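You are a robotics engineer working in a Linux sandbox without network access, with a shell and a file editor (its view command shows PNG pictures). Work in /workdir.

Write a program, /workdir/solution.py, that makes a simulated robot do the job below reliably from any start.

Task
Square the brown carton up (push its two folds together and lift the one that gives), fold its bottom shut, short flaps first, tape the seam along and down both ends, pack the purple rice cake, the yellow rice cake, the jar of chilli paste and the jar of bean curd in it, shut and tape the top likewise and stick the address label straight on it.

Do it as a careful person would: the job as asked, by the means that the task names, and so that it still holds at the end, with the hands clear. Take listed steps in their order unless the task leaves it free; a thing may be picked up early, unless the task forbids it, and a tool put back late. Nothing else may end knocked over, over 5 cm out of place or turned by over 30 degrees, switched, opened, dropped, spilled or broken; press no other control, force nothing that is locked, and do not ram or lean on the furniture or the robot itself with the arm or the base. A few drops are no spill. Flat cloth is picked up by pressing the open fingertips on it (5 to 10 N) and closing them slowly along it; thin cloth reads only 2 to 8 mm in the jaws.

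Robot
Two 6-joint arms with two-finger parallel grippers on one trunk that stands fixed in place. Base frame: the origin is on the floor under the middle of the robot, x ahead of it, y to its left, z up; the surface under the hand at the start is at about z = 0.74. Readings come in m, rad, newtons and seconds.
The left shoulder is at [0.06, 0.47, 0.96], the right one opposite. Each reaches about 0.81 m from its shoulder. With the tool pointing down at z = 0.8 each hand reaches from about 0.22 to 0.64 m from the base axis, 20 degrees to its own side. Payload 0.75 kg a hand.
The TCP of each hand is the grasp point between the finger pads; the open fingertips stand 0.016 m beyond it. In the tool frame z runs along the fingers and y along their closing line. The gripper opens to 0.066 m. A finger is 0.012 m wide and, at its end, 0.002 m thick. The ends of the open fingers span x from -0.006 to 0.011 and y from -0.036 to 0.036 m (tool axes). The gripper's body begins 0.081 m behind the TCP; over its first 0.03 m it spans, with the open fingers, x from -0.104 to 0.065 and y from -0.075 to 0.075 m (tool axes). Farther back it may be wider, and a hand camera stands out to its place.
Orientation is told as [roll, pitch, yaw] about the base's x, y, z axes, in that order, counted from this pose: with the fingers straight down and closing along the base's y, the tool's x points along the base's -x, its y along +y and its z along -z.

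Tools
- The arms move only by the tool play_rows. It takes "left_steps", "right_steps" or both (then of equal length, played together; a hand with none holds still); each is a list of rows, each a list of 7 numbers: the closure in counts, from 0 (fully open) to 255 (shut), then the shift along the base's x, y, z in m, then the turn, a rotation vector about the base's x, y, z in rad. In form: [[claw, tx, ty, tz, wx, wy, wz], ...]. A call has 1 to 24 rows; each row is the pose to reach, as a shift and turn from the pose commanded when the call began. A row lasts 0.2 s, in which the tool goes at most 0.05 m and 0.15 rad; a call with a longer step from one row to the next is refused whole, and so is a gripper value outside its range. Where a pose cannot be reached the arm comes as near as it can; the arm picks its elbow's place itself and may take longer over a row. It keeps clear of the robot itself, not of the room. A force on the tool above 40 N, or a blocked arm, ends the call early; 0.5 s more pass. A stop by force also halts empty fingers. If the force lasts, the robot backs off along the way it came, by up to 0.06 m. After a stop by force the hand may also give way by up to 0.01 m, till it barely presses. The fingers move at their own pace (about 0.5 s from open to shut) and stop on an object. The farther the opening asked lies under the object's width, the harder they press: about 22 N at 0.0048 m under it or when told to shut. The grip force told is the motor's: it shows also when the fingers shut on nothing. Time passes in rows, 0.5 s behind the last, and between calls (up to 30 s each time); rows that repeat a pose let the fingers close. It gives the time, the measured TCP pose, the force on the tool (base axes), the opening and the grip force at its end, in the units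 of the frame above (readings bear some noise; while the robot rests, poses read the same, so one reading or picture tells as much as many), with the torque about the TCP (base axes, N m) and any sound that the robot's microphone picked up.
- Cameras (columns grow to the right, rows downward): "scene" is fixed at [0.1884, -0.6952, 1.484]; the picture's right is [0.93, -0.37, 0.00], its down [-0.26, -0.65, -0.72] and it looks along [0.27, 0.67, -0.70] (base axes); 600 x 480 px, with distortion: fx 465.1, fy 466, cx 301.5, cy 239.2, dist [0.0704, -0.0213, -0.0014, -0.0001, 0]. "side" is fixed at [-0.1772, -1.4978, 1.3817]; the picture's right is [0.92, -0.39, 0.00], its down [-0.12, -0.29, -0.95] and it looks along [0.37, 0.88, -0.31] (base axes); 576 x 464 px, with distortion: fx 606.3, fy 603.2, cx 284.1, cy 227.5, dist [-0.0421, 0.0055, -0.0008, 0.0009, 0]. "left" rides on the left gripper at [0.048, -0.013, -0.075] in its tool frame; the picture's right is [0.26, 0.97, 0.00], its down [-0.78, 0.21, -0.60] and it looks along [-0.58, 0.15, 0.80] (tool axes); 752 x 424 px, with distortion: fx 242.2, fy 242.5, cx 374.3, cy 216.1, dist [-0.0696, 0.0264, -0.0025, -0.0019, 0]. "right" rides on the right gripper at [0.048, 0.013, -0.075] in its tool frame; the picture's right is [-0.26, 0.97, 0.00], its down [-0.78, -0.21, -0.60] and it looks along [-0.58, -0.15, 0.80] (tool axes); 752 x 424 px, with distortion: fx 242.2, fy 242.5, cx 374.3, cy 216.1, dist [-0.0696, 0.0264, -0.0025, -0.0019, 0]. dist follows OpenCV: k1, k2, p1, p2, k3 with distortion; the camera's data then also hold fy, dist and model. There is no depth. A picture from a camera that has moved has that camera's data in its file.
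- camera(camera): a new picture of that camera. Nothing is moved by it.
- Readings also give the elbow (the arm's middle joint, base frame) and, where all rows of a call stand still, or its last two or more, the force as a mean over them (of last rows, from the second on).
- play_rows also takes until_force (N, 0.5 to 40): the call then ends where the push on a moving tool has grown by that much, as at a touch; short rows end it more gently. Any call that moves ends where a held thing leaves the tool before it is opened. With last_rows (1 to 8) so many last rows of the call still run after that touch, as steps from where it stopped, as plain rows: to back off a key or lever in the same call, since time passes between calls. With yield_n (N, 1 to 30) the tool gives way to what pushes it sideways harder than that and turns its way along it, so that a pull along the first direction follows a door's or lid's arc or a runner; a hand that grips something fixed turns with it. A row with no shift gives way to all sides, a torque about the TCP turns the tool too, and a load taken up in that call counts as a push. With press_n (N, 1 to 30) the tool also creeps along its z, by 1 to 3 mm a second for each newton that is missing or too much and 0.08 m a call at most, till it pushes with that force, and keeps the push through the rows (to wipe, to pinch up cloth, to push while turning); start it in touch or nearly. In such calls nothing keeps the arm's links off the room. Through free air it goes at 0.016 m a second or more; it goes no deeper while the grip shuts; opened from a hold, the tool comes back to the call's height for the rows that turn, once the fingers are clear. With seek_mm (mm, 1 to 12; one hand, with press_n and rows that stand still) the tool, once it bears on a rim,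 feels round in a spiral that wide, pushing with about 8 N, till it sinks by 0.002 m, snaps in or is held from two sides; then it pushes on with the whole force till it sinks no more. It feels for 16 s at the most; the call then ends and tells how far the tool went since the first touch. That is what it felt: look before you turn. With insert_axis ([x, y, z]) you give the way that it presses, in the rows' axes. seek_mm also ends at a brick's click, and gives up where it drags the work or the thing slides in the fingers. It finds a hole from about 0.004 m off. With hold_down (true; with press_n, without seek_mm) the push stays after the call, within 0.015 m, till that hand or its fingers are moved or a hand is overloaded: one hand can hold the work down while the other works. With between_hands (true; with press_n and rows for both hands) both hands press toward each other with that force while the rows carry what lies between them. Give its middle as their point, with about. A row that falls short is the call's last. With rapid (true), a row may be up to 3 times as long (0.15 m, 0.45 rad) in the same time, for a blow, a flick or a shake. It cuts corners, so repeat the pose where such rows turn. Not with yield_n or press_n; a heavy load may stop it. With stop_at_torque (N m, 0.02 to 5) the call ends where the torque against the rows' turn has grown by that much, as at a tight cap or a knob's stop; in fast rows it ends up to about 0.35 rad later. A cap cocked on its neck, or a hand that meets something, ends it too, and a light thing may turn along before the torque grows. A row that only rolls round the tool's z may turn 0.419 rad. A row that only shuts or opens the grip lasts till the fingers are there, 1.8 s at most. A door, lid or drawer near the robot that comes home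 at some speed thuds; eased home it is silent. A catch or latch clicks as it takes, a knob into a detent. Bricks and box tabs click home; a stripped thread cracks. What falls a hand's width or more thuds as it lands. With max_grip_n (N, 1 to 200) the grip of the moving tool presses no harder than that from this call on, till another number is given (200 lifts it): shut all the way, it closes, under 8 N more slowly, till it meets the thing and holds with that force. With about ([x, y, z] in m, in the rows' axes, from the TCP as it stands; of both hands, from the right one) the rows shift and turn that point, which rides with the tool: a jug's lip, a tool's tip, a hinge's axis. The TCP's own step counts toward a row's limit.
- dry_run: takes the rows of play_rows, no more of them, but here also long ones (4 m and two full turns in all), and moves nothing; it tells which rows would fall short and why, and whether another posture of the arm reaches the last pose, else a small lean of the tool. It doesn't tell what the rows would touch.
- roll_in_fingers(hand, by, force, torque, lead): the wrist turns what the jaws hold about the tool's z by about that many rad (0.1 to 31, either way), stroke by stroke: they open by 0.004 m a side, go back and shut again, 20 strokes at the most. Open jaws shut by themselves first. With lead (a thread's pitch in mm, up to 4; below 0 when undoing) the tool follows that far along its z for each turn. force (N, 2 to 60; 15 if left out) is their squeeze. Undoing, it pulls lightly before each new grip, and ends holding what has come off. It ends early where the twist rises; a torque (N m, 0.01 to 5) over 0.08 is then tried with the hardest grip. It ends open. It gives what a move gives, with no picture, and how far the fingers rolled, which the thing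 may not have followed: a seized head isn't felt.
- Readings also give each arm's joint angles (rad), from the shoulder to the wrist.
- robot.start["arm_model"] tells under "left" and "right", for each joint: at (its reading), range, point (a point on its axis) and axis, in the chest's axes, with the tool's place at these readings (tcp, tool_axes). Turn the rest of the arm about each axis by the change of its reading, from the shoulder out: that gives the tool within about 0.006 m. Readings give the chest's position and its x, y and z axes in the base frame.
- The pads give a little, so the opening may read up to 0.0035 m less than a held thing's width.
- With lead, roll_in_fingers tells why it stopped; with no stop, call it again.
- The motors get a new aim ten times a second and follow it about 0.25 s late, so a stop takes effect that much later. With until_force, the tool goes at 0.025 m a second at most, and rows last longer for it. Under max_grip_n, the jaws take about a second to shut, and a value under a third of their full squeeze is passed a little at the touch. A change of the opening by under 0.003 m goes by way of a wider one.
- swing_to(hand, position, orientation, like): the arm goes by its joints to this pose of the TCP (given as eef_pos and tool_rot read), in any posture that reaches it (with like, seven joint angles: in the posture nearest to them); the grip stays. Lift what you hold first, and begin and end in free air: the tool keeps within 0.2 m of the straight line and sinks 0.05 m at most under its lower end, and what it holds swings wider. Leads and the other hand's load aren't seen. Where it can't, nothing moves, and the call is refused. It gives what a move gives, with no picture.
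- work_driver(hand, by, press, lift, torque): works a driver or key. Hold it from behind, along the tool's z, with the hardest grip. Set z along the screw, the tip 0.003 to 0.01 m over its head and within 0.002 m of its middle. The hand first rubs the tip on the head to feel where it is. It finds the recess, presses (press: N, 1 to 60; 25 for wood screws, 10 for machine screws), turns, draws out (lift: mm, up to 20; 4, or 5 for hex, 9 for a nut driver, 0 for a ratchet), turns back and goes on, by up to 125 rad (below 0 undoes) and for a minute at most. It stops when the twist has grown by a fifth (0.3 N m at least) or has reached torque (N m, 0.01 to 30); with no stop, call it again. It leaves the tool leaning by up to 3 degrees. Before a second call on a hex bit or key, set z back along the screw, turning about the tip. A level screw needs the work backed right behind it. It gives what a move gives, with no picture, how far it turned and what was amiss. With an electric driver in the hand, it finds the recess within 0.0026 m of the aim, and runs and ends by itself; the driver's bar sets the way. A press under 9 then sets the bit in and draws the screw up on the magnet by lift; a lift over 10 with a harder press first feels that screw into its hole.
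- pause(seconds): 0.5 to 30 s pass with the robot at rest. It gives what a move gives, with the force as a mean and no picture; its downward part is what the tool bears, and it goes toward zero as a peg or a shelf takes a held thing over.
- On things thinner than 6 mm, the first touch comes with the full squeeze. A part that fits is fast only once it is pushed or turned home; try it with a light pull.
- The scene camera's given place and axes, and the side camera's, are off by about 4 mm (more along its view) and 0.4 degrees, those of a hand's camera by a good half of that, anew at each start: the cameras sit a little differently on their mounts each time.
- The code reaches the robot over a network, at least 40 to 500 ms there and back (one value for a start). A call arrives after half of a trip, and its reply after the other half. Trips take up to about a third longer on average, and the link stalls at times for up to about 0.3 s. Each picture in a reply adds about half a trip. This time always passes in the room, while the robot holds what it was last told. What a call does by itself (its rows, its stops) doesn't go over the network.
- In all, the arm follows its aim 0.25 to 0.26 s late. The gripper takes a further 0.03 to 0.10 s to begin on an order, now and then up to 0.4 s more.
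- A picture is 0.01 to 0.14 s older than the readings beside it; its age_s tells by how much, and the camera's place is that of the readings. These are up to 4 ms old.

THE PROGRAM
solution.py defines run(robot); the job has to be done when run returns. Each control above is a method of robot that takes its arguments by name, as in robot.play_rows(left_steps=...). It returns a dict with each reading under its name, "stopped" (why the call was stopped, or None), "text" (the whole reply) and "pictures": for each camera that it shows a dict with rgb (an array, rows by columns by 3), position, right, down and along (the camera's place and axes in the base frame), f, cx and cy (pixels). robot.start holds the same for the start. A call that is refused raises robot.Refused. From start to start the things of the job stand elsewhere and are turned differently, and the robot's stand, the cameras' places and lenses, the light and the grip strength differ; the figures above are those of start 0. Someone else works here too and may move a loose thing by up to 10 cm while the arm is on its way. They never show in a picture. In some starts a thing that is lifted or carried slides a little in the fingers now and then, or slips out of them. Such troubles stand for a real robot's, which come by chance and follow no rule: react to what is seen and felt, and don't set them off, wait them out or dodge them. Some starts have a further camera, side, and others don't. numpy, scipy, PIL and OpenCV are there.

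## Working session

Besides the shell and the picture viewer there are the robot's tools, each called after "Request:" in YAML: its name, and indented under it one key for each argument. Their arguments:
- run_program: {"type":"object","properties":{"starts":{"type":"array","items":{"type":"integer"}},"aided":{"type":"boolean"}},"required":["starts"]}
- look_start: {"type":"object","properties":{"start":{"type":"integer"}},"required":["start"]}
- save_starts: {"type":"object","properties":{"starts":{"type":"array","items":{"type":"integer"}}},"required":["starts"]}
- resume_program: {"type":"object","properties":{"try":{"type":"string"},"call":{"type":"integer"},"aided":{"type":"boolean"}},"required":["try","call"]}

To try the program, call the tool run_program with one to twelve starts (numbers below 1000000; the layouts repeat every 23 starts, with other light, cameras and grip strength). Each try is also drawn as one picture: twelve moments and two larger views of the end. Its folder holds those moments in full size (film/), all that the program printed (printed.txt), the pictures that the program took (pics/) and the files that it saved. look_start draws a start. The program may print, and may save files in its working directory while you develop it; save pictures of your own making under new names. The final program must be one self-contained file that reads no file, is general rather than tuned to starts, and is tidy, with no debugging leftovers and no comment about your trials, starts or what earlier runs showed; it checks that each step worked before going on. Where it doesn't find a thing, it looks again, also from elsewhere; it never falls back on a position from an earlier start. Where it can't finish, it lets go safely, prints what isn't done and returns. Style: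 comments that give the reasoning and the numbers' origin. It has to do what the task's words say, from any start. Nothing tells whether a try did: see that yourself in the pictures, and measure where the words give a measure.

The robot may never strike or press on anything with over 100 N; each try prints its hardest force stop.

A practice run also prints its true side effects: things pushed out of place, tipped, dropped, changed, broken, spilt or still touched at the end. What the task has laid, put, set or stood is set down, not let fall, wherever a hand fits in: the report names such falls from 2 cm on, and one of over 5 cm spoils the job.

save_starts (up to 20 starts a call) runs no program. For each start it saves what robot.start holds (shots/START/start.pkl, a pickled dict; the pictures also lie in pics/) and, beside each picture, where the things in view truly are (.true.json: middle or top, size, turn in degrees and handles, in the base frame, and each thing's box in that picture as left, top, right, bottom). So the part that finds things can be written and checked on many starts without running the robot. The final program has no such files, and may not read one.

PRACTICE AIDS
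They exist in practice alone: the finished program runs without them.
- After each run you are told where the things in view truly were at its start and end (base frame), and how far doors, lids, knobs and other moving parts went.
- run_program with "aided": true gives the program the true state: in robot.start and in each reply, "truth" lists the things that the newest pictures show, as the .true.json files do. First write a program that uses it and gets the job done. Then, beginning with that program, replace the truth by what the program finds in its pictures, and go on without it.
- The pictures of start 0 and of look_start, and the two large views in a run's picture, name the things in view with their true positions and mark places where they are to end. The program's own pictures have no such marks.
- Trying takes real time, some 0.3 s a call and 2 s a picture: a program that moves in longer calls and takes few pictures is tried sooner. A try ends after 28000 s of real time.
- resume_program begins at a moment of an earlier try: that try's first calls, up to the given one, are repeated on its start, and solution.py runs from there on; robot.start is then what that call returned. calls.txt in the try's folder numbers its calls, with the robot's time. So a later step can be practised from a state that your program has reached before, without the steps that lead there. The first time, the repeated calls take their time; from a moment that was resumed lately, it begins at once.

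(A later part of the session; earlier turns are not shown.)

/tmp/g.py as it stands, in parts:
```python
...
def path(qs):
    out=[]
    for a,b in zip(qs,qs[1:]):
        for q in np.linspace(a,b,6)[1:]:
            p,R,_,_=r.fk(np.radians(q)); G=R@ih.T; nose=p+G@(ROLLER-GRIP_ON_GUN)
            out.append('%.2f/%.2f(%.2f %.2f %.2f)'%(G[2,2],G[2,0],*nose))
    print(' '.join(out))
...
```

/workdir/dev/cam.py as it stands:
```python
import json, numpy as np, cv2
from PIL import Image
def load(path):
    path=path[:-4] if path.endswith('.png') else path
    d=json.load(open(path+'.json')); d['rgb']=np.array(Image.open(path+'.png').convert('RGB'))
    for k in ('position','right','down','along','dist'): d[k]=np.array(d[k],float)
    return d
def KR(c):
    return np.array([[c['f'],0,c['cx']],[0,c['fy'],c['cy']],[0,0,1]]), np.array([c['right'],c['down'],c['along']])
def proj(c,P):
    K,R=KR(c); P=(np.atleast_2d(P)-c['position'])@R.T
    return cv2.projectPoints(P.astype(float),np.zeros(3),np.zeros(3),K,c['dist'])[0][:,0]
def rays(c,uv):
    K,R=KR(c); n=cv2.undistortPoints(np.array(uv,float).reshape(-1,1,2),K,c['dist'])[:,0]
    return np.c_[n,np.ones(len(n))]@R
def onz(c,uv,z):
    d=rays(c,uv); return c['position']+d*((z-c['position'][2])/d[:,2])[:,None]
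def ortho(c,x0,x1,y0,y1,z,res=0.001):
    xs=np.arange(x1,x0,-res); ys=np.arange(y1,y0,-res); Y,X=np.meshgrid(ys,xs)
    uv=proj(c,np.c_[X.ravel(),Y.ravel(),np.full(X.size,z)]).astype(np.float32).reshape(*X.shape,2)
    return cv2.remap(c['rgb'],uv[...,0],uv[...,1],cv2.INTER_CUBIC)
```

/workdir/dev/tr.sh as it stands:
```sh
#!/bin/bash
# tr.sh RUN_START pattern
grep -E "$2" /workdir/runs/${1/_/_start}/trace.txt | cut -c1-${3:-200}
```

```bash
cd /workdir; cat src/goods.py
```

```text
from eyes import *

# ---------------------------------------------------------------- where the work is done


class Plan:
    """The carton's places during the job.

    They lie where both arms reach with bent wrists, and as far to the right as the feeder demands.
    For taping the seam runs at a slant, so that the gun passes the arms' plate at its near end."""

    def __init__(self, w):
        feeder, gun = feeder_shape(w.feeder.place), gun_shape(w.gun.place)
        neighbours = [(gun, 0.055), (feeder, 0.05)] + [(leaflet_shape(w.leaflet.place), 0.015)] * bool(w.leaflet.place)
        self.gun = None

        def first_clear(places, margin):
            gaps = [min(separation([place.box((LENGTH, WIDTH, UPSIDE_DOWN))], feeder), margin) for place in places]
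            return places[int(np.argmax(gaps))]

        def flat_fits(place):
            """A finger has to get in beside each fold; moving the carton less is better."""
            gaps = [separation(flat_shape(place), parts) - margin for parts, margin in neighbours]
            return min(*gaps, 0) - 0.05 * np.linalg.norm(place.centre[:2] - (0.445, -0.13))

        shifts = np.arange(0, 0.071, 0.005)
        self.flat = max((Place(x, y, -90) for x in (0.435, 0.445) for y in np.arange(-0.22, -0.07, 0.005)), key=flat_fits)
        self.squared = first_clear([Place(0.43, -0.12 - shift, -90) for shift in shifts], 0.135)
        self.standing = first_clear([Place(0.39, -0.08 - shift, -90) for shift in shifts], 0.06)
        self.taping = first_clear([Place(0.382 - shift / 5, -0.07 - shift, -31 - 50 * shift) for shift in shifts], 0.05)
        self.packing = first_clear([Place(0.4 - shift / 5, -0.025 - shift, -32 - 100 * shift) for shift in shifts], 0.035)

    def kept_free(self, flat):
        """The space that the carton and the left hand beside it need, the flat carton's way included."""
        return [np.vstack(flat_shape(flat) + flat_shape(self.flat)), self.flat.box((0.08, 0.09, 0.1), u=-FLAT[0] / 2),
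                self.squared.box((0.24, 0.12, 0.1), u=-LENGTH / 2), self.standing.box((LENGTH + 0.04, WIDTH + 0.04, 0.1)),
                *(place.box((LENGTH + 0.04, WIDTH + 0.05, 0.1)) for place in (self.taping, self.packing))]


# ---------------------------------------------------------------- the goods

def is_jar(thing):
    return thing.shape is jar_shape


class Grasp:
    """The left hand's fingers astride one of the goods, leaning by `pitch` toward the heading `yaw`."""

    def __init__(self, thing, place, yaw, pitch):
        self.yaw, self.pitch = yaw, pitch
        toward = turn(Z, yaw) @ X
        # A cake is held beyond its middle, so that the hand stays clear of the carton's near end.
        at = place.at(z=0.04) if is_jar(thing) else place.at(z=0.021) + toward * 0.012
        self.way = Way(at, frame(lean(toward, pitch), -toward), gap=FULL_OPENING)

    def back(self, distance):
        return self.way.moved(-self.way.R[:, 2] * distance, gap=FULL_OPENING)


def packing_pitch(thing):
    """The lean that lets the hand's body pass over the carton's flaps while the thing stands level in it."""
    return 30 if is_jar(thing) else 15


def best_grasp(w, room, thing, place, pitches):
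    """The grasp with the most room round the hand, and that room."""
    outward = heading(place.centre - w.left.shoulder)
    best = (-np.inf, None, -1.0)
    for pitch in pitches:
        for yaw in outward + np.arange(-120, 121, 15) if is_jar(thing) else (place.yaw, place.yaw + 180):
            grasp = Grasp(thing, place, yaw, pitch)
            ways = [grasp.back(distance) for distance in (0, 0.03, 0.07)] + [grasp.way.moved(Z * 0.05)]
            clear = room.room_for(w.left, ways, [thing.name])
            score = min(clear, 0.015) - 1e-5 * abs(wrap(yaw - outward)) - 1e-4 * abs(pitch - pitches[0])
            best = max(best, (score, grasp, clear), key=lambda entry: entry[0])
    return best[1:]


def room_when_packed(w, thing, place):
    """The room round the hand that takes the thing from this place when the carton stands open."""
    room = w.room.plus("carton", carton_shape(w.plan.packing, UPRIGHT, (0, 0), (-30, -30)))
    for gone in (w.flat, *w.goods[:w.goods.index(thing)]):
        room.drop(gone.name)
    return best_grasp(w, room, thing, place, (packing_pitch(thing),))[1]


def pick(w, thing, pitches):
    """Take one of the goods, after a last look from just in front of it. Returns the grasp."""
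    left = w.left
    for _ in range(5):
        planned = thing.place
        grasp, clear = best_grasp(w, w.room, thing, planned, pitches)
        if clear < -0.004:
            w.find_again(thing, left)
            continue
        w.travel({left: grasp.back(0.07)})
        if not w.find(thing, [w.view("left", left)], 0.05, left):
            w.find_again(thing, left)
            continue
        if not thing.place.near(planned, 0.025, 180 if is_jar(thing) else 15):
            continue
        turned = 0 if is_jar(thing) else wrap(thing.place.yaw - planned.yaw, 180)
        grasp = Grasp(thing, thing.place, grasp.yaw + turned, grasp.pitch)
        w.go({left: grasp.back(0.05)}, within=0.002)
        if w.move({left: grasp.way}, step=0.015) and left.behind() @ grasp.way.R[:, 2] < 0.01:
            w.grip(left, 0.0)
            if 0.042 < left.width < 0.058:
                points = (thing.shape(thing.place)[0][::3] - grasp.way.p) @ grasp.way.R
                left.carry(thing, 2.2, points.mean(axis=0), points)
                w.room.drop(thing.name)
                w.go({left: grasp.way.moved(Z * 0.05)}, step=0.02)
                return grasp
            w.grip(left, FULL_OPENING)
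        w.go({left: grasp.back(0.07)})
    raise Failed("the %s could not be gripped" % thing.name)


def free_spot(w, thing, pitch):
    """A place on the table, out of the way, from which the thing can be packed later; and the grasp there."""
    busy = w.plan.kept_free(w.flat.place or w.plan.flat)
    others = [part for other in (*w.goods, w.feeder) if other is not thing and other.place for part in other.shape(other.place)]
    crowd = Room().plus("others", others).plus("work", busy)
    spots = []
    for x, y, yaw in itertools.product(np.arange(0.3, 0.65, 0.02), np.arange(0.14, 0.62, 0.02), (0,) if is_jar(thing) else range(-90, 90, 30)):
        place = Place(x, y, yaw)
        points = thing.shape(place)[0]
        if w.on_table(points) > 0.03:
            spots.append((min(crowd.distance(points).min(), 0.045) - 0.03 * np.hypot(x - 0.42, y - 0.3), place))
    for _, place in sorted(spots, key=lambda spot: -spot[0])[:300]:
        grasp, clear = best_grasp(w, w.room, thing, place, (pitch,))
        if clear > 0.012 and room_when_packed(w, thing, place) > 0.018:
            return place, grasp
    raise Failed("there is no room to set the %s down" % thing.name)


def set_aside(w, thing, pitch):
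    """Set what the left hand holds down on a free spot."""
    left = w.left
    place, grasp = free_spot(w, thing, pitch)
    w.travel({left: grasp.way.moved(Z * 0.05)}, pace=0.7)
    w.move({left: grasp.way.moved(-Z * 0.001)}, step=0.012)
    left.empty()
    w.grip(left, FULL_OPENING)
    w.note(thing, place)
    w.go({left: grasp.back(0.07)})


def move_aside(w, thing):
    first = packing_pitch(thing)
    set_aside(w, thing, pick(w, thing, (first, 15, 0, -15, -30, 40, 50)).pitch)


def clear_the_place(w):
    """Goods that would be in the carton's way, or out of reach beside it, go further left; the freest first."""
    w.plan = w.plan or Plan(w)
    busy = w.plan.kept_free(w.flat.place)
    for _ in range(2 * len(w.goods)):
        in_the_way = [thing for thing in w.goods if separation(thing.shape(thing.place), busy) < 0.008
                      or room_when_packed(w, thing, thing.place) < 0.008]
        if not in_the_way:
            return
        move_aside(w, max(in_the_way, key=lambda thing: best_grasp(w, w.room, thing, thing.place, (15, -15))[1]))
    raise Failed("the goods could not be cleared away")
```

```bash
cd /workdir; grep -E "tape gun|lost|FAILED" runs/076_start1/trace.txt | cut -c1-150 | tail -14; ls runs/076_start1/pics | tail -24 | tr '\n' ' '; for r in 072_4 073_2 073_9; do echo; echo $r; dev/tr.sh $r 'find tape gun|lost' 120; done; cat dev/show.py | head -30
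```

```text
 249 find tape gun [ 0.43 -0.41 17.06] err 5,14,7 123/0.96
 389 FAILED in tape1  tape:235
 410 find tape gun [ 0.45 -0.42 18.37] err 12,9,6 126/0.88
 412 find tape gun [ 0.44 -0.42 18.01] err 8,10,6 103/0.79
 415 find tape gun [ 0.44 -0.41 19.16] err 5,15,7 138/0.99
 526 (put_gun_back:69) the right hand lost what it held
 526 FAILED in tape1  tape:233 tape:69
 550 find tape gun NOT FOUND [  0.576  -0.532 156.   ]
 560 find tape gun NOT FOUND None
 563 find tape gun NOT FOUND None
 567 find tape gun NOT FOUND None
 571 find tape gun NOT FOUND None
 571 (find_again:220) the tape gun is nowhere to be seen
 571 FAILED in tape1  tape:231 tape:39 eyes:220
363_right.json 363_right.png 366_scene.json 366_scene.png 367_right.json 367_right.png 369_scene.json 369_scene.png 370_right.json 370_right.png 372_scene.json 372_scene.png 373_right.json 373_right.png 375_scene.json 375_scene.png 376_right.json 376_right.png 377_scene.json 377_scene.png 378_left.json 378_left.png 379_right.json 379_right.png 
072_4
   6 find tape gun [ 0.44 -0.4  26.84] err 6,15,2 565/0.97
 289 find tape gun [ 0.45 -0.43 22.01] err 11,-18,-3 127/0.85
 292 find tape gun [ 0.45 -0.43 22.45] err 13,-15,-3 111/0.80
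 297 find tape gun [ 0.45 -0.43 23.21] err 10,-13,-2 134/0.96
 454 find tape gun [ 0.47 -0.43 23.71] err 17,-19,-2 128/0.89
 457 find tape gun [ 0.46 -0.43 24.27] err 14,-14,-2 102/0.77
 461 find tape gun [ 0.46 -0.42 24.68] err 10,-13,-1 134/0.96
 888 find tape gun [ 0.47 -0.43 23.67] err 16,-20,-2 130/0.94
 891 find tape gun [ 0.47 -0.42 24.  ] err 15,-16,-2 102/0.82
 895 find tape gun [ 0.46 -0.42 24.03] err 10,-14,-2 130/0.97
 909 (take_gun:56) the right hand lost what it held
 938 find tape gun [ 0.47 -0.42 24.89] err 13,-13,-2 49/0.60
 941 find tape gun [ 0.47 -0.42 25.08] err 12,-13,-2 109/0.83
 944 find tape gun [ 0.46 -0.42 25.75] err 10,-12,-1 134/0.96
1099 find tape gun [ 0.47 -0.43 24.29] err 17,-19,-3 121/0.85
1101 find tape gun [ 0.46 -0.43 24.35] err 14,-15,-3 98/0.80
1107 find tape gun [ 0.46 -0.43 25.04] err 10,-13,-2 133/0.97

073_2
   6 find tape gun [ 0.49 -0.49 -2.22] err 20,-7,2 668/0.99
 341 find tape gun [  0.47  -0.53 -14.36] err -12,-8,-1 102/0.86
 360 find tape gun [  0.47  -0.52 -12.35] err -7,2,1 94/0.75
 364 find tape gun [  0.47  -0.52 -12.64] err -8,3,0 132/0.90
 378 (take_gun:56) the right hand lost what it held
 403 find tape gun [  0.47  -0.52 -14.84] err -7,4,1 64/0.70
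 406 find tape gun [  0.47  -0.52 -15.01] err -7,2,1 96/0.80
 410 find tape gun [  0.47  -0.51 -14.56] err -8,4,1 136/0.91
 568 find tape gun [  0.48  -0.52 -15.6 ] err -8,2,0 101/0.80
 573 find tape gun [  0.48  -0.52 -14.59] err -7,4,1 132/0.89

073_9
   6 find tape gun [ 0.44 -0.45  4.6 ] err 3,12,-0 558/0.91
  18 find tape gun [ 0.44 -0.45  4.69] err 1,12,-0 699/0.93
 289 find tape gun [ 0.45 -0.47  3.94] err 11,-5,-1 134/0.86
 292 find tape gun [ 0.44 -0.47  4.22] err 8,-1,-1 108/0.80
 296 find tape gun [ 0.44 -0.47  4.45] err 8,-1,-1 141/0.94
 311 (take_gun:56) the right hand lost what it held
 342 find tape gun [ 0.45 -0.48  2.8 ] err 9,2,-0 74/0.69
 345 find tape gun [ 0.45 -0.48  2.47] err 13,-5,-1 118/0.80
 349 find tape gun [ 0.44 -0.48  2.95] err 8,-1,-0 147/0.96
 624 (put_in:36) the left hand lost what it held
 822 find tape gun [ 0.45 -0.47  5.81] err 9,0,-0 112/0.76
 826 find tape gun [ 0.45 -0.47  5.48] err 7,0,-1 143/0.98
#!/usr/bin/env python3
"""show.py RUN_START pattern [n0 n1] [-c classes]: montage of a run's pictures"""
import sys,glob,os; sys.path[:0]=['/workdir/dev']
from vis import *
import argparse
ap=argparse.ArgumentParser(); ap.add_argument('run'); ap.add_argument('n',nargs='*'); ap.add_argument('-c',type=int,default=3); ap.add_argument('-s',type=float,default=0.65); ap.add_argument('-k',action='store_true'); a=ap.parse_args()
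d=glob.glob('/workdir/runs/%s'%a.run.replace('_','_start'))[0]; fs=sorted(glob.glob(d+'/pics/*.png'),key=lambda f:int(os.path.basename(f).split('_')[0]))
if not a.n: print(' '.join(os.path.basename(f)[:-4].replace('_left','l').replace('_right','r').replace('_scene','s') for f in fs)); sys.exit()
sel=[]
for n in a.n:
    if ':' in n: sel+=fs[slice(*[int(x) if x else None for x in n.replace('m','-').split(':')])]
    else: sel+=[f for f in fs if int(os.path.basename(f).split('_')[0])==int(n)]
ims=[]
for f in sel:
    name=f.split('_')[-1]; first=[g for g in fs if g.endswith(name)][0]; v=run_view(f,colour_cast(cam.load(first)['rgb']))
    for k in (False,True)[:1+a.k]:
        im=np.ascontiguousarray(draw(v,classes=k)); cv2.putText(im,os.path.basename(f)[:-4],(4,18),0,0.6,(255,0,255),2); ims.append(im)
sheet(ims,a.c,a.s)
```

```bash
cd /workdir; python3 dev/show.py 076_1 366 367 376 379 -c 2 -s 0.8; grep -h "tape gun" runs/076_start1/trace.txt | head -3; python3 - <<'E'
import json,glob
for s in range(23):
    t=json.load(open(f'/workdir/shots/{s}/pics/'+sorted(p.split('/')[-1] for p in glob.glob(f'/workdir/shots/{s}/pics/*scene*.true.json'))[0]))
    t=t if isinstance(t,list) else t.get('things',t)
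    g=[x for x in t if 'gun' in x['name']]
    print(s,g and (g[0]['centre'],g[0]['yaw']),end='; ')
E
```

```text
(768, 1204, 3)
   5 find tape gun [ 0.41 -0.43  8.94] err -9,-1,-1 522/0.96
 244 find tape gun [ 0.43 -0.41 16.47] err 8,13,6 118/0.83
 246 find tape gun [ 0.43 -0.42 15.92] err 11,7,6 112/0.79
0 []; 1 []; 2 ([0.474, -0.486, 0.769], -4.0); 3 []; 4 []; 5 []; 6 []; 7 []; 8 []; 9 []; 10 []; 11 []; 12 []; 13 []; 14 []; 15 []; 16 []; 17 []; 18 []; 19 []; 20 []; 21 []; 22 []; 
```

View /workdir/pics/t.png

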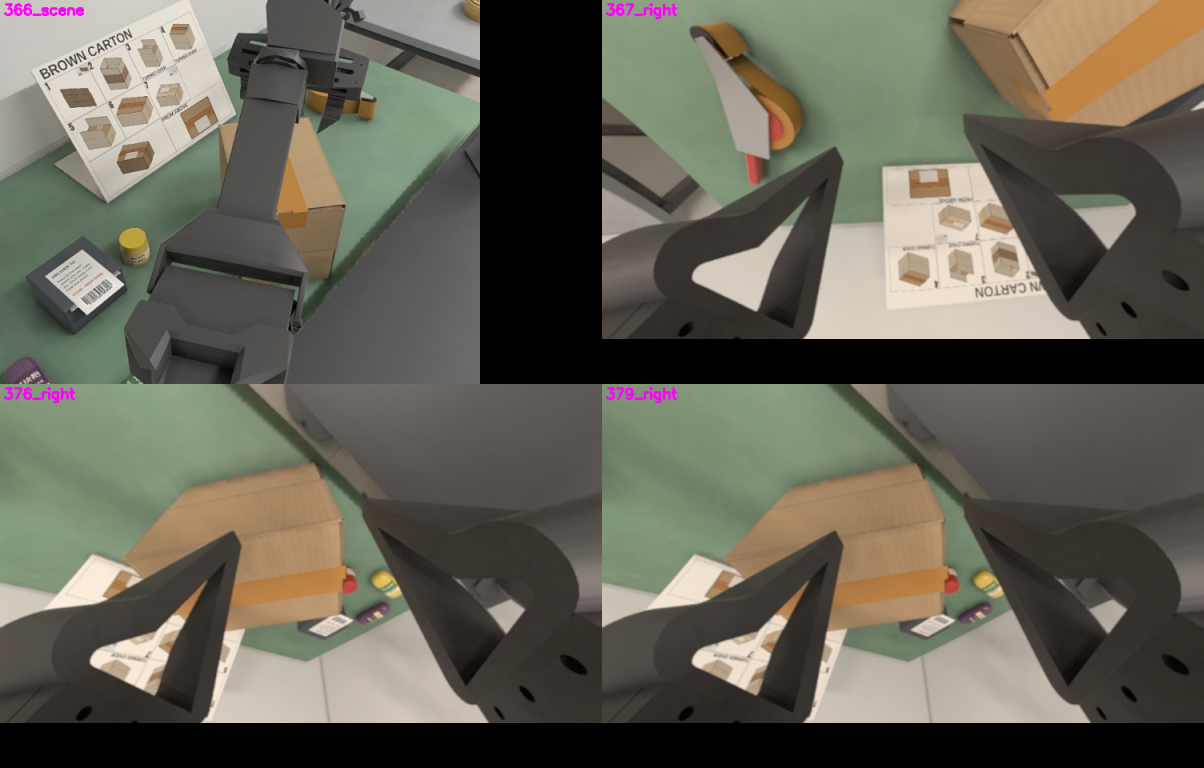

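```bash
cd /workdir; for d in runs/07[346]_*; do echo -n "$(basename $d | sed s/_start/_/): "; grep -E 'carton \[' $d/trace.txt | grep -o ' lw=[0-9]*' | uniq | head -7 | tr -d '\n' | sed 's/lw=//g'; echo -n " | "; grep -E 'overbend:1(0[0-9]|58)' $d/trace.txt | tail -1 | cut -c1-90; done; dev/tr.sh 076_14 'overbend|carton \[|bend_short|bend:' 150 | sed -n 1,26p
```

```text
073_0:  92 94 90 88 |  110 #69 overbend:100 r p444.1,-264.2,946.6 e0,0,0 F0,-1,-2 w30
073_11:  93 89 90 88 89 88 |  117 #69 overbend:100 r p435.2,-266.2,938.6 e-1,1,1 F0,0,-2 w30
073_12:  92 91 90 88 |  143 #89 overbend:100 r p446.8,-257.2,949.4 e2,2,0 F0,0,-2 w30
073_14:  | 073_16:  91 90 89 88 90 |   96 #63 overbend:100 r p450.3,-257.3,950.9 e0,0,0 F0,2,-1 w30
073_2:  92 91 90 88 92 88 |  200 #126 overbend:100 r p449.7,-312.3,949.2 e-1,0,1 F0,1,-2 w30
073_3:  92 90 88 89 |  134 #79 overbend:100 r p450.3,-256.3,944.2 e0,1,1 F0,0,-1 w30
073_5:  | 073_7:  92 86 88 89 |  160 #94 overbend:100 r p450.5,-258.8,944.9 e1,0,-1 F0,0,-2 w30
073_9:  93 90 89 88 89 |  147 #76 overbend:100 r p447.4,-273.8,944.4 e-2,0,1 F-1,0,-1 w30
074_0:  26 92 93 91 88 89 |  150 #100 overbend:158 r p459.5,-53.9,867.2 e2,-4,-1 F-5,-6,11 w66
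074_11:  30 93 91 88 89 |  174 #115 overbend:158 r p455.9,-55.0,864.4 e1,-4,-2 F-4,-5,10 w66
074_12:  27 2 93 92 91 88 89 |  232 #172 overbend:158 r p485.1,-56.4,876.4 e2,-5,0 F-4,-4,9 w66
074_14:  93 86 91 87 |  128 #71 overbend:158 r p478.8,-93.9,870.9 e2,-7,0 F-3,-4,9 w66
074_2:  30 |  322 (overbend:158) a hand finds nothing to bear on
074_5:  93 91 90 88 89 |  127 #70 overbend:158 r p478.2,-51.5,875.3 e-2,0,1 F-7,-5,10 w66
076_1:  92 87 88 |  110 #72 overbend:158 r p485.9,-57.7,866.1 e2,-3,0 F-4,-6,8 w65
076_12:  32 93 91 88 |  178 #121 overbend:158 r p468.1,-59.6,868.5 e3,-3,0 F-5,-6,8 w65
076_14:  91 89 88 86 83 86 84 |  129 #74 overbend:158 r p471.0,-91.2,862.6 e0,-5,0 F1,-1,12 w66
076_2:  2 93 88 |  301 #206 overbend:158 r p480.0,-103.0,867.7 e-1,0,0 F-4,-6,8 w65
076_5:  35 |  265 (overbend:158) a hand finds nothing to bear on
076_6:  92 90 88 |  109 #67 overbend:158 r p476.4,-56.5,865.2 e0,-4,-3 F-5,-5,4 w66
   5 find flat carton [  0.36  -0.18 -99.85] err 5,4,-4 753/0.85
  79 find flat carton [  0.44  -0.16 -86.97]  435/1.00
  83 find flat carton [  0.44  -0.16 -86.77] err 1,6,-1 450/0.93
 114 #68 overbend:143 r p455.6,-286.9,915.1 e6,5,12 F1,-2,8 w65
 120 #69 overbend:146 r p483.6,-282.9,909.6 e2,5,6 F-1,-2,3 w66
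 121 #70 overbend:153 r p479.2,-213.5,914.3 e2,-3,1 F-3,-5,11 w65
 124 #71 overbend:155 l p424.1,153.2,912.7 e1,0,-3 F3,-1,-1 w30
 128 #72 overbend:157 r p468.5,-92.2,862.7 e-2,-4,-7 F-4,-5,2 w65
 128 #73 overbend:158 r p469.6,-91.4,862.7 e-1,-5,-5 F-3,-4,4 w66
 129 #74 overbend:158 r p471.0,-91.2,862.6 e0,-5,0 F1,-1,12 w66
 142 #76 overbend:161 r p476.4,-212.2,914.2 e-1,0,-1 F2,3,4 w65
 143 #77 overbend:162 r p477.7,-224.0,948.6 e-1,-2,-1 F0,0,-1 w66
 147 carton [ 0.414 -0.169] [-91.  91.] 324/0.82 true u0 v2 yaw2 tilt0 bbf=0 btf=0 bw=89 lbf=0 ltf=-0 lw=91 rbf=-0 rtf=0 rw=91
 176 carton [ 0.437 -0.082] [-92.  -1.  -2.  -4.  -2.] 380/0.95 true u-3 v-4 yaw1 tilt90 bbf=0 bw=91 fbf=1 ftf=1 lbf=1 ltf=-0 lw=89 rbf=0 rtf=0 rw=89
 179 carton [ 0.439 -0.082] [-92.  -2.  -6.  -5.  -3.] 311/0.87 true u-2 v-6 yaw1 tilt90 bbf=0 bw=91 fbf=1 lbf=1 ltf=-0 lw=89 rbf=0 rtf=0 rw=89
 193 carton [ 0.395 -0.081] [-89.  -1.  -8.  -3.  -2.] 357/0.97 true u-5 v-6 yaw1 tilt90 bbf=0 bw=92 fbf=-1 ftf=1 lbf=1 ltf=-0 lw=88 rbf=0 rw=88
 200 #111 bend_short_flaps:95 l p393.2,85.9,1041.9 e0,-1,-3 F3,-2,0 w10 | r p395.9,-249.3,1043.2 e-1,0,-2 F0,0,1 w9
 201 #112 bend_short_flaps:96 l p394.9,62.7,985.6 e1,1,-2 F0,0,2 w10 | r p394.5,-225.3,985.0 e-2,-1,-2 F0,0,1 w9
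 202 #113 bend_short_flaps:96 r p395.7,-225.4,985.1 e-1,-1,-2 F-3,-1,-1 w9
 204 #114 bend:92 l p402.2,19.3,983.6 e8,8,-2 F-2,9,0 w10 | r p400.8,-180.3,980.7 e5,-7,-5 F-3,-7,-1 w9
 205 #115 bend:92 l p408.1,8.2,970.0 e14,13,-3 F-2,12,2 w10 | r p403.5,-166.5,969.7 e8,-9,-3 F-3,-10,3 w9
 206 #116 bend_short_flaps:110 l p393.7,-12.7,958.9 e-1,-1,-6 F3,-3,0 w10 | r p396.4,-149.3,963.2 e1,1,-1 F3,2,0 w9
 208 #117 bend_short_flaps:111 l p396.0,-11.1,1038.8 e2,0,-6 F-2,2,-2 w10 | r p395.5,-150.5,1042.2 e0,0,-2 F-1,0,-2 w9
 214 carton [ 0.395 -0.14 ] [-87. -13.  -1.  -3.  -5.] 295/0.80 true u-4 v-5 yaw1 tilt90 bbf=-2 bw=94 fbf=-1 ftf=1 lbf=2 ltf=-0 lw=86 rbf=29 rw=86
 228 carton [ 0.386 -0.092] [-87. -13.  -2.  -2.  -4.] 282/0.82 true u-18 v-3 yaw-0 tilt90 bbf=-1 bw=97 fbf=-0 ftf=1 lbf=2 ltf=-0 lw=83 rbf=29 rw=83
 236 #133 bend_short_flaps:95 l p377.1,75.5,1041.4 e0,0,-4 F2,-3,2 w9 | r p394.5,-259.8,1043.4 e0,0,-2 F0,0,1 w10
```

```bash
cd /workdir; for r in 074_0 074_11 074_12 073_3 073_7; do dev/tr.sh $r 'carton \[' 190 | grep -E "bbf=5|bbf=4|btf=[345]" | sed -e 's/ \+/ /g' | cut -c1-175 | head -2; done; dev/tr.sh 073_2 'draw_tape' 10 >/dev/null; python3 dev/show.py 073_2 | tr ' ' '\n' | awk '$1+0>255 && $1+0<285' | tr '\n' ' '; cat src/room.py | sed -n 1,125p
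```

```text
 268 carton [ 0.389 -0.073] [-38. 90. 90. 53. 52.] 419/0.93 true u1 v-4 yaw1 tilt90 bbf=53 bw=92 fbf=53 ftf=2 lbf=93 ltf=0 lw=88 rbf=93 rw=88
 304 carton [ 0.388 -0.076] [-38. 90. 90. 51. 52.] 159/0.87 true u0 v-1 yaw1 tilt90 bbf=53 bw=92 fbf=53 lbf=93 ltf=0 lw=88 rbf=93 rw=88
 300 carton [ 0.393 -0.074] [-36. 90. 90. 51. 52.] 372/0.83 true u-5 v-5 yaw3 tilt90 bbf=53 bw=92 fbf=53 ftf=0 lbf=89 ltf=0 lw=88 rbf=93 rw=88
 340 carton [ 0.389 -0.071] [-36. 90. 90. 50. 52.] 137/0.94 true u-1 v-5 yaw3 tilt90 bbf=53 bw=92 fbf=53 lbf=89 ltf=0 lw=88 rbf=93 rw=88
 350 carton [ 0.39 -0.08] [-37. 90. 90. 50. 51.] 414/0.97 true u1 v1 yaw1 tilt90 bbf=53 bw=92 fbf=53 ftf=-0 lbf=94 ltf=-0 lw=88 rbf=91 rw=88
 389 carton [ 0.389 -0.082] [-38. 90. 90. 50. 51.] 128/0.78 true u0 v3 yaw2 tilt90 bbf=53 bw=92 fbf=53 lbf=94 ltf=-0 lw=88 rbf=91 rw=88
 238 carton [ 0.375 -0.077] [-36. 90. 90. 53. 48.] 406/0.96 true u-1 v2 yaw2 tilt90 bbf=53 bw=92 fbf=53 ftf=0 lbf=96 ltf=0 lw=88 rbf=91 rw=88
 649 carton [ 0.394 -0.026] [-30. 90. 90. 52. 54.] 525/0.99 true u-2 v-2 yaw1 tilt90 btf=53 bw=91 fbf=90 ftf=51 ltf=88 lw=89 rbf=90 rtf=88 rw=89
 283 carton [ 0.388 -0.069] [-36. 90. 90. 53. 54.] 412/0.93 true u2 v0 yaw2 tilt90 bbf=53 bw=92 fbf=53 ftf=2 lbf=95 ltf=0 lw=88 rbf=89 rw=88
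 686 carton [ 0.394 -0.003] [-33. 90. 90. 54. 54.] 553/0.96 true u0 v-5 yaw0 tilt90 bbf=90 btf=53 bw=91 ftf=52 ltf=88 lw=89 rbf=90 rtf=88 rw=89
258r 260r 264r 283s 284l from sight import *

# Sizes in m, from the things' outlines in the pictures.
TABLE = 0.74
LENGTH, WIDTH, HEIGHT, FLAP, BOARD = 0.24, 0.17, 0.111, 0.086, 0.0035
FLAT = vec(LENGTH + WIDTH + 0.003, HEIGHT + 2 * FLAP, 0.01)
UPSIDE_DOWN, UPRIGHT = HEIGHT + FLAP, HEIGHT + BOARD      # the height of the rim above the table
JAR_RADIUS, JAR_HEIGHT = 0.026, 0.058
CAKE = vec(0.123, 0.05, 0.036)
LABEL, FEEDER = vec(0.114, 0.076, 0.001), vec(0.12, 0.112, 0.075)
# The gun's frame: x from the handle to the roller, y toward the blade, z up as it lies; the origin is
# in the middle of its outline, GUN_HEIGHT over the table.
GUN_HEIGHT = 0.029
HANDLE, ROLL, ROLLER, ROLLER_RADIUS = vec(-0.087, -0.0175, 0), vec(0.036, 0.0075, 0), vec(0.1415, -0.0505, 0), 0.012


class Place:
    """A spot on the table with axes: u along the thing, v across it to the left."""

    def __init__(self, x, y, yaw):
        self.values, self.yaw = vec(x, y, yaw), yaw
        self.centre, self.axes = vec(x, y, TABLE), turn(Z, yaw)
        self.u, self.v = self.axes.T[:2]

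    def at(self, u=0.0, v=0.0, z=0.0):
        return self.centre + self.axes @ vec(u, v, z)

    def local(self, points):
        return (points - self.centre) @ self.axes

    def moved(self, u=0.0, v=0.0, yaw=0.0):
        return Place(*self.at(u, v)[:2], self.yaw + yaw)

    def toward(self, other, t):
        return Place(*self.values + (other.values - self.values) * t)

    def near(self, other, distance, degrees):
        return np.linalg.norm(self.centre - other.centre) < distance and abs(wrap(self.yaw - other.yaw, 180)) < degrees

    def box(self, size, u=0.0, v=0.0, z=0.0):
        """A box that stands at the height z."""
        return box(self.at(u, v, z + size[2] / 2), self.axes, size)


def flat_shape(place):
    return [place.box(FLAT, z=0.004)]


def tube_shape(place, angle):
    """The carton on its side, its walls raised to the angle; the place is the middle of the lower wall."""
    c, s = cos_sin(angle)
    return [vec(*[place.at(u + top * c, v, top * s + z) for u in (-LENGTH / 2 - 0.002, LENGTH / 2 + 0.002)
                  for v in (-FLAT[1] / 2, FLAT[1] / 2) for top, z in ((0, 0), (WIDTH, BOARD))])]


def carton_shape(place, rim, short=(), long=()):
    """The carton with the angles of its upper flaps (0 up, 90 shut), first the one at -u or -v."""
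    parts = [place.box((LENGTH + BOARD, WIDTH + BOARD, rim))]
    for inward, half, size, hinge, angles in ((place.u, LENGTH / 2, WIDTH - 0.006, rim - 0.004, short),
                                              (place.v, WIDTH / 2, LENGTH - 0.002, rim, long)):
        for inward, angle in zip((inward, -inward), angles):
            along = -lean(-inward, angle)
            parts.append(box(place.at(z=hinge) - inward * half + along * FLAP / 2, frame(along, inward), (BOARD, size, FLAP)))
    return parts


def jar_shape(place):
    return [drum(place.centre, place.axes, ((0, 0.022), (0.005, JAR_RADIUS), (0.04, JAR_RADIUS), (JAR_HEIGHT, 0.025)))]


def cake_shape(place):
    """A pillow: rounded across, and thinner toward its ends."""
    c, s = cos_sin(np.arange(0, 360, 30))
    c, s = np.sign(c) * np.abs(c) ** 0.7, np.sign(s) * np.abs(s) ** 0.7
    rings = [np.column_stack([0 * c + end * u, c * across, s * up]) for end in (-1, 1)
             for u, across, up in ((0.55, 1, 1), (0.85, 0.85, 0.7), (1, 0.45, 0.2))]
    return [place.at(z=CAKE[2] / 2) + np.vstack(rings) * CAKE / 2 @ place.axes.T]


def gun_parts():
    """Handle, roll, the tape from the roll round the roller, its tail, and the plate, in the gun's frame."""
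    roll, roller = (drum(centre, np.eye(3), ((-0.024, radius), (0.024, radius)))
                    for centre, radius in ((ROLL, 0.055), (ROLLER, ROLLER_RADIUS)))
    web, tail = (np.vstack([roller, vec([x, y, -0.024], [x, y, 0.024])]) for x, y in ((0.08, 0.04), (0.131, -0.028)))
    plate = vec(*[(x, y, z) for x, y in ((-0.03, -0.03), (-0.03, 0.012), (0.15, -0.06), (0.135, -0.025))
                  for z in (-GUN_HEIGHT, -0.026)])
    return [box(HANDLE, np.eye(3), (0.133, 0.02, 0.031)), roll, web, tail, plate]


GUN = gun_parts()


def gun_shape(place):
    return [place.at(z=GUN_HEIGHT) + points @ place.axes.T for points in GUN]


def label_shape(place):
    return [place.box(LABEL, z=FEEDER[2] - LABEL[2] / 2)]


def feeder_shape(place):
    """The feeder with its label, whose middle is the place and whose free end points along -u."""
    return [place.box(FEEDER, u=0.026), *label_shape(place)]


def leaflet_shape(place):
    """The stand behind the middle of its foot: 0.41 m wide, 0.3 m long and leaning back by 30 degrees."""
    return [vec(*[place.at(u, v, z) for u, z in ((0, 0), (0.15, 0.26), (0.17, 0)) for v in (-0.205, 0.205)])]


def separation(first, second):
    """How far apart two lists of convex parts are, at the least."""
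    def beyond(part, points):
        faces = ConvexHull(part).equations
        return (points @ faces[:, :3].T + faces[:, 3]).min(axis=0).max()
    return min(max(beyond(a, b), beyond(b, a)) for a in first for b in second)


# Balls (x, y, z, radius) in the tool frame that cover the hand: its rail, its two cameras and its body.
HAND_BALLS = vec([0, -0.06, -0.1, 0.019], [0, 0.06, -0.1, 0.019], [0, -0.028, -0.105, 0.028], [0, 0.028, -0.105, 0.028],
                 [-0.087, 0, -0.116, 0.027], [-0.05, 0, -0.12, 0.02], [0.051, 0, -0.08, 0.02],
                 [0, 0, -0.14, 0.036], [0, 0, -0.2, 0.036])
# The same for a finger; its y counts from the pad.
FINGER_BALLS = vec([0.002, 0.002, 0.011, 0.006], [0, 0.005, -0.012, 0.009], [0, 0.008, -0.038, 0.015], [0, 0.01, -0.065, 0.02])
SLAB = box(vec(0, 0, 0.8575), np.eye(3), (0.41, 1.3, 0.055))      # the plate that carries both arms
```

```bash
cd /workdir; python3 - <<'E'
import sys,glob; sys.path[:0]=['/workdir/dev']
from vis import *
import os
ims=[]
def first_pair(run,n):
    fs=sorted(glob.glob('/workdir/runs/%s/pics/*.png'%run),key=lambda f:int(os.path.basename(f).split('_')[0]))
    return [f for f in fs if int(os.path.basename(f).split('_')[0]) in n]
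fs=first_pair('073_start2',(283,284))
print([os.path.basename(f) for f in sorted(glob.glob('runs/076_start6/pics/*'),key=lambda f:int(os.path.basename(f).split('_')[0])) if f.endswith('png')][38:75])
E
python3 dev/show.py 073_2 283 284 -c 2 -s 0.8
```

```text
['179_scene.png', '180_left.png', '181_right.png', '184_right.png', '186_right.png', '190_right.png', '204_scene.png', '205_left.png', '215_scene.png', '216_left.png', '226_scene.png', '232_scene.png', '235_scene.png', '242_scene.png', '244_scene.png', '250_scene.png', '253_scene.png', '255_scene.png', '267_scene.png', '268_left.png', '269_right.png', '271_scene.png', '272_left.png', '273_right.png', '274_scene.png', '275_left.png', '276_right.png', '282_scene.png', '283_left.png', '284_right.png', '287_right.png', '290_right.png', '302_scene.png', '303_left.png', '310_scene.png', '311_left.png', '321_scene.png']
(384, 1204, 3)
```

View /workdir/pics/t.png

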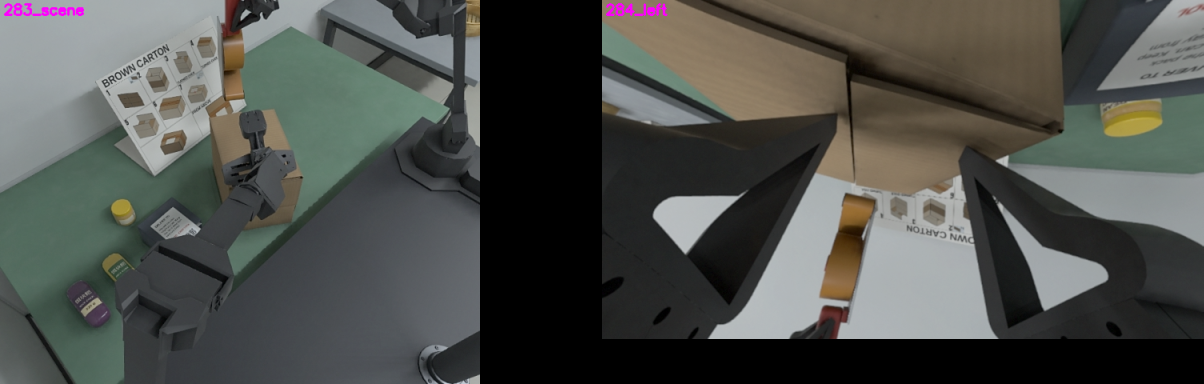

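```bash
cd /workdir; python3 dev/show.py 076_1 | tr ' ' '\n' | grep l$ | tr '\n' ' ';  python3 dev/show.py 076_6 205 216 -c 2 -s 0.8; cp pics/t.png pics/t1.png; cat src/sight.py
```

```text
000l 002l 005l 011l 024l 048l 052l 096l 113l 117l 135l 146l 162l 184l 194l 198l 254l 258l 261l 269l 290l 300l 349l 359l 378l (339, 1204, 3)
from core import *

# ---------------------------------------------------------------- pictures

DARK, LIGHT, GREEN, BROWN, CREAM, ORANGE, YELLOW, RED, PURPLE, PRINT = range(10)
# Typical (log red/green, log blue/green) of each surface once the greys are balanced.
SHADES = [(LIGHT, 0, 0), (LIGHT, 0.08, 0.08), (GREEN, -0.23, -0.17), (BROWN, 0.2, -0.25), (BROWN, 0.23, -0.42),
          (CREAM, 0.04, -0.21), (ORANGE, 0.42, -0.55), (ORANGE, 0.39, -0.85), (YELLOW, 0.14, -0.78),
          (YELLOW, 0.19, -1.2), (RED, 0.75, -0.08), (RED, 1.1, -0.2), (PURPLE, 0.33, 0.33), (PRINT, -0.55, -0.45)]


def chroma(rgb):
    light = np.log(cv2.GaussianBlur(rgb.astype(np.float32), (0, 0), 0.8) + 4)
    return light[..., [0, 2]] - light[..., [1]], light[..., 1]


def colour_cast(rgb):
    """The chroma of the picture's greys: walls, the robot and its fingers."""
    shade, light = chroma(rgb)
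    shade, cast = shade[light > 3.6], np.zeros(2)
    for radius in (0.2, 0.12, 0.08):
        cast = np.median(shade[np.linalg.norm(shade - cast, axis=1) < radius], axis=0)
    return cast


def grow(mask, pixels):
    """The mask widened, or with a negative count narrowed, by so many pixels."""
    disc = cv2.getStructuringElement(cv2.MORPH_ELLIPSE, (2 * abs(pixels) + 1,) * 2)
    return (cv2.dilate if pixels > 0 else cv2.erode)(mask.astype(np.uint8), disc) > 0


def blobs(mask, least):
    """The mask's connected pieces of at least so many pixels, the largest first."""
    count, labels, stats, _ = cv2.connectedComponentsWithStats(mask.astype(np.uint8))
    return [labels == k for k in 1 + np.argsort(-stats[1:, 4]) if stats[k, 4] >= least]


class View:
    """A picture with its camera and the colour class of each pixel."""

    def __init__(self, picture, cast, arm=None):
        self.rgb, self.mount = picture["rgb"], arm or "scene"
        self.position = vec(*picture["position"])
        self.axes = np.array([picture["right"], picture["down"], picture["along"]], float)
        self.lens = vec([picture["f"], 0, picture["cx"]], [0, picture.get("fy", picture["f"]), picture["cy"]], [0, 0, 1])
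        self.dist = vec(*picture.get("dist", (0,) * 5))
        self.f = picture["f"]
        self.pivot = arm.p if arm else self.position
        shade, self.light = chroma(self.rgb)
        self.shade = shade - cast.astype(np.float32)
        gaps = [(self.shade[..., 0] - a) ** 2 + (self.shade[..., 1] - b) ** 2 for _, a, b in SHADES]
        self.colour = np.array([name for name, _, _ in SHADES])[np.argmin(gaps, axis=0)]
        self.colour[(self.light < 3.1) & (self.colour != RED) | (self.light < 4.5) & (self.colour == LIGHT)] = DARK

    def shows(self, *colours):
        return np.isin(self.colour, colours)

    def rays(self, pixels):
        flat = cv2.undistortPoints(np.array(pixels, float).reshape(-1, 1, 2), self.lens, self.dist)[:, 0]
        rays = np.column_stack([flat, np.ones(len(flat))]) @ self.axes
        return rays / np.linalg.norm(rays, axis=1, keepdims=True)

    def on_level(self, pixels, z):
        rays = self.rays(pixels)
        return self.position + rays * ((z - self.position[2]) / np.minimum(rays[:, 2], -1e-3))[:, None]

    def project(self, points):
        """The pixels of the points; those behind the camera or far to its side land outside the picture."""
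        local = (np.reshape(points, (-1, 3)) - self.position) @ self.axes.T
        x, y = (local[:, :2] / np.maximum(local[:, 2:], 1e-6)).T
        r2 = np.minimum(x * x + y * y, 4.0)
        k1, k2, p1, p2, _ = self.dist
        scale = 1 + k1 * r2 + k2 * r2 * r2
        flat = np.column_stack([x * scale + 2 * p1 * x * y + p2 * (r2 + 2 * x * x),
                                y * scale + 2 * p2 * x * y + p1 * (r2 + 2 * y * y)])
        return np.where(r2[:, None] < 4.0, flat * np.diag(self.lens)[:2] + self.lens[:2, 2], -1e4)

    def sample(self, image, points, outside=0):
        """The image's values at the points."""
        x, y = np.round(self.project(points)).astype(int).T
        inside = (x >= 0) & (y >= 0) & (x < image.shape[1]) & (y < image.shape[0])
        values = np.full((len(x), *image.shape[2:]), outside, image.dtype)
        values[inside] = image[y[inside], x[inside]]
        return values.reshape(np.shape(points)[:-1] + image.shape[2:])

    def corrected(self, error):
        """The same picture with its camera turned about the pivot and shifted."""
        view, R = copy.copy(self), rot(error[:3])
        view.position, view.axes = self.pivot + error[3:] + R @ (self.position - self.pivot), self.axes @ R.T
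        return view

    def outside(self, parts, rays):
        """By how many pixels each ray passes outside the convex parts; negative inside."""
        distance = np.full(len(rays), np.inf)
        for points in parts:
            faces = ConvexHull(np.vstack([points - self.position, np.zeros(3)])).equations
            sides = faces[np.abs(faces[:, 3]) < 1e-9, :3]
            if len(sides):
                distance = np.minimum(distance, (rays @ sides.T).max(axis=1))
        return np.minimum(distance, 1) * self.f

    def silhouette(self, parts, margin=0):
        """The pixels that the parts cover, widened by a margin in pixels."""
        height, width = self.colour.shape
        grid = np.stack(np.meshgrid(np.arange(1.5, width, 4), np.arange(1.5, height, 4)), axis=-1)
        distance = self.outside(parts, self.rays(grid)).reshape(grid.shape[:2])
        return cv2.resize(distance, None, fx=4, fy=4)[:height, :width] < margin

    def outline(self, mask, behind=(GREEN,), count=240):
        """Pixels along the mask's border, and which of them border on what can only lie behind the thing."""
        to_mask, to_ground = (cv2.distanceTransform((~region).astype(np.uint8), cv2.DIST_L2, 5)
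                              for region in (mask, grow(grow(self.shows(*behind) & ~mask, -1), 1)))
        # Blur leaves a fringe of mixed colour; the true edge runs along its middle.
        fringe = to_mask + to_ground < 6.5
        contours, _ = cv2.findContours((mask | fringe & (to_mask < to_ground)).astype(np.uint8),
                                       cv2.RETR_EXTERNAL, cv2.CHAIN_APPROX_NONE)
        pixels = np.vstack([contour[:, 0] for contour in contours] + [np.zeros((0, 2), int)])
        pixels = pixels[::len(pixels) // count + 1]
        return self, pixels, to_ground[pixels[:, 1], pixels[:, 0]] < 3.5


class Fit:
    """A model laid over its outlines in one or more pictures.

    shape(*values) gives the model as convex point sets. The values begin at `guess` and are expected
    within `spread` of it. Each camera's pose error is an unknown too, within what the task states;
    the result is told as the `trusted` arm's readings would tell it. Pictures that an earlier fit
    has `aligned` are taken as they are."""

    def __init__(self, shape, guess, spread, outlines, trusted=None, aligned=False):
        outlines = [outline for outline in outlines if len(outline[1]) > 8]
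        mounts = list(dict.fromkeys(view.mount for view, _, _ in outlines))
        scales = np.reshape([[0.05] * 3 + [0.0005 if mount is trusted else 0.006] * 2 + [0.004] if isinstance(mount, Arm)
                             else [0.005] * 6 for mount in mounts], (-1, 6)) * (0.02 if aligned else 1)
        rays = [view.rays(pixels) for view, pixels, _ in outlines]
        owner = [mounts.index(view.mount) for view, _, _ in outlines]
        sure = np.concatenate([outline[2] for outline in outlines] + [np.zeros(0, bool)])
        guess, spread, size = vec(*guess), vec(*spread), len(guess)
        own = np.repeat(owner, [len(ray) for ray in rays])[:, None] == np.arange(len(mounts))

        def misses(x, nudge=0):
            """How far outside the model each border pixel lies; as such it is half a pixel inside."""
            parts, errors = shape(*(guess + x[:size] * spread)), (x[size:].reshape(-1, 6) + nudge) * scales
            return np.concatenate([view.corrected(errors[k]).outside(parts, ray @ rot(errors[k, :3]).T) + 0.6
                                   for (view, _, _), ray, k in zip(outlines, rays, owner)] + [np.zeros(0)])

        # Gauss-Newton steps in units of the spreads, with ever less weight on pixels that lie far off.
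        x, unknowns = np.zeros(size + scales.size), np.eye(size + scales.size)
        gap = misses(x)
        for tolerance in (16, 12, 8, 6, 4, 3, 2, 1.5, 1.5, 1.5) if outlines else ():
            by_value = np.array([misses(x + 0.01 * nudge) - gap for nudge in unknowns[:size]]).T
            by_error = np.array([misses(x, 0.01 * nudge) - gap for nudge in np.eye(6)]).T
            slopes = np.hstack([by_value, (own[:, :, None] * by_error[:, None]).reshape(len(gap), -1)]) / 0.01
            # A border on what may hide the thing only has to lie within it.
            weights = 0.36 * (sure | (gap > 0)) / (tolerance ** 2 + gap ** 2)
            x = x - np.linalg.solve(slopes.T * weights @ slopes + unknowns, slopes.T * weights @ gap + x)
            gap = misses(x)
        self.values = guess + x[:size] * spread
        self.parts = shape(*self.values)
        self.errors = dict(zip(mounts, x[size:].reshape(-1, 6) * scales))
        self.support = int((np.abs(gap[sure]) < 2.5).sum())
        self.agreement = self.support / max((sure | (gap > 2.5)).sum(), 1)

    def corrected(self, view):
        return view.corrected(self.errors.get(view.mount, np.zeros(6)))


# ---------------------------------------------------------------- shapes

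def box(centre, axes, size):
    signs = np.array(list(itertools.product((-0.5, 0.5), repeat=3)))
    return centre + (signs * size) @ np.transpose(axes)


def drum(centre, axes, rings):
    """A round body about the third axis, from its (height, radius) rings."""
    c, s = cos_sin(np.arange(0, 360, 15))
    return centre + np.vstack([np.column_stack([c * r, s * r, 0 * c + h]) for h, r in rings]) @ np.transpose(axes)
```

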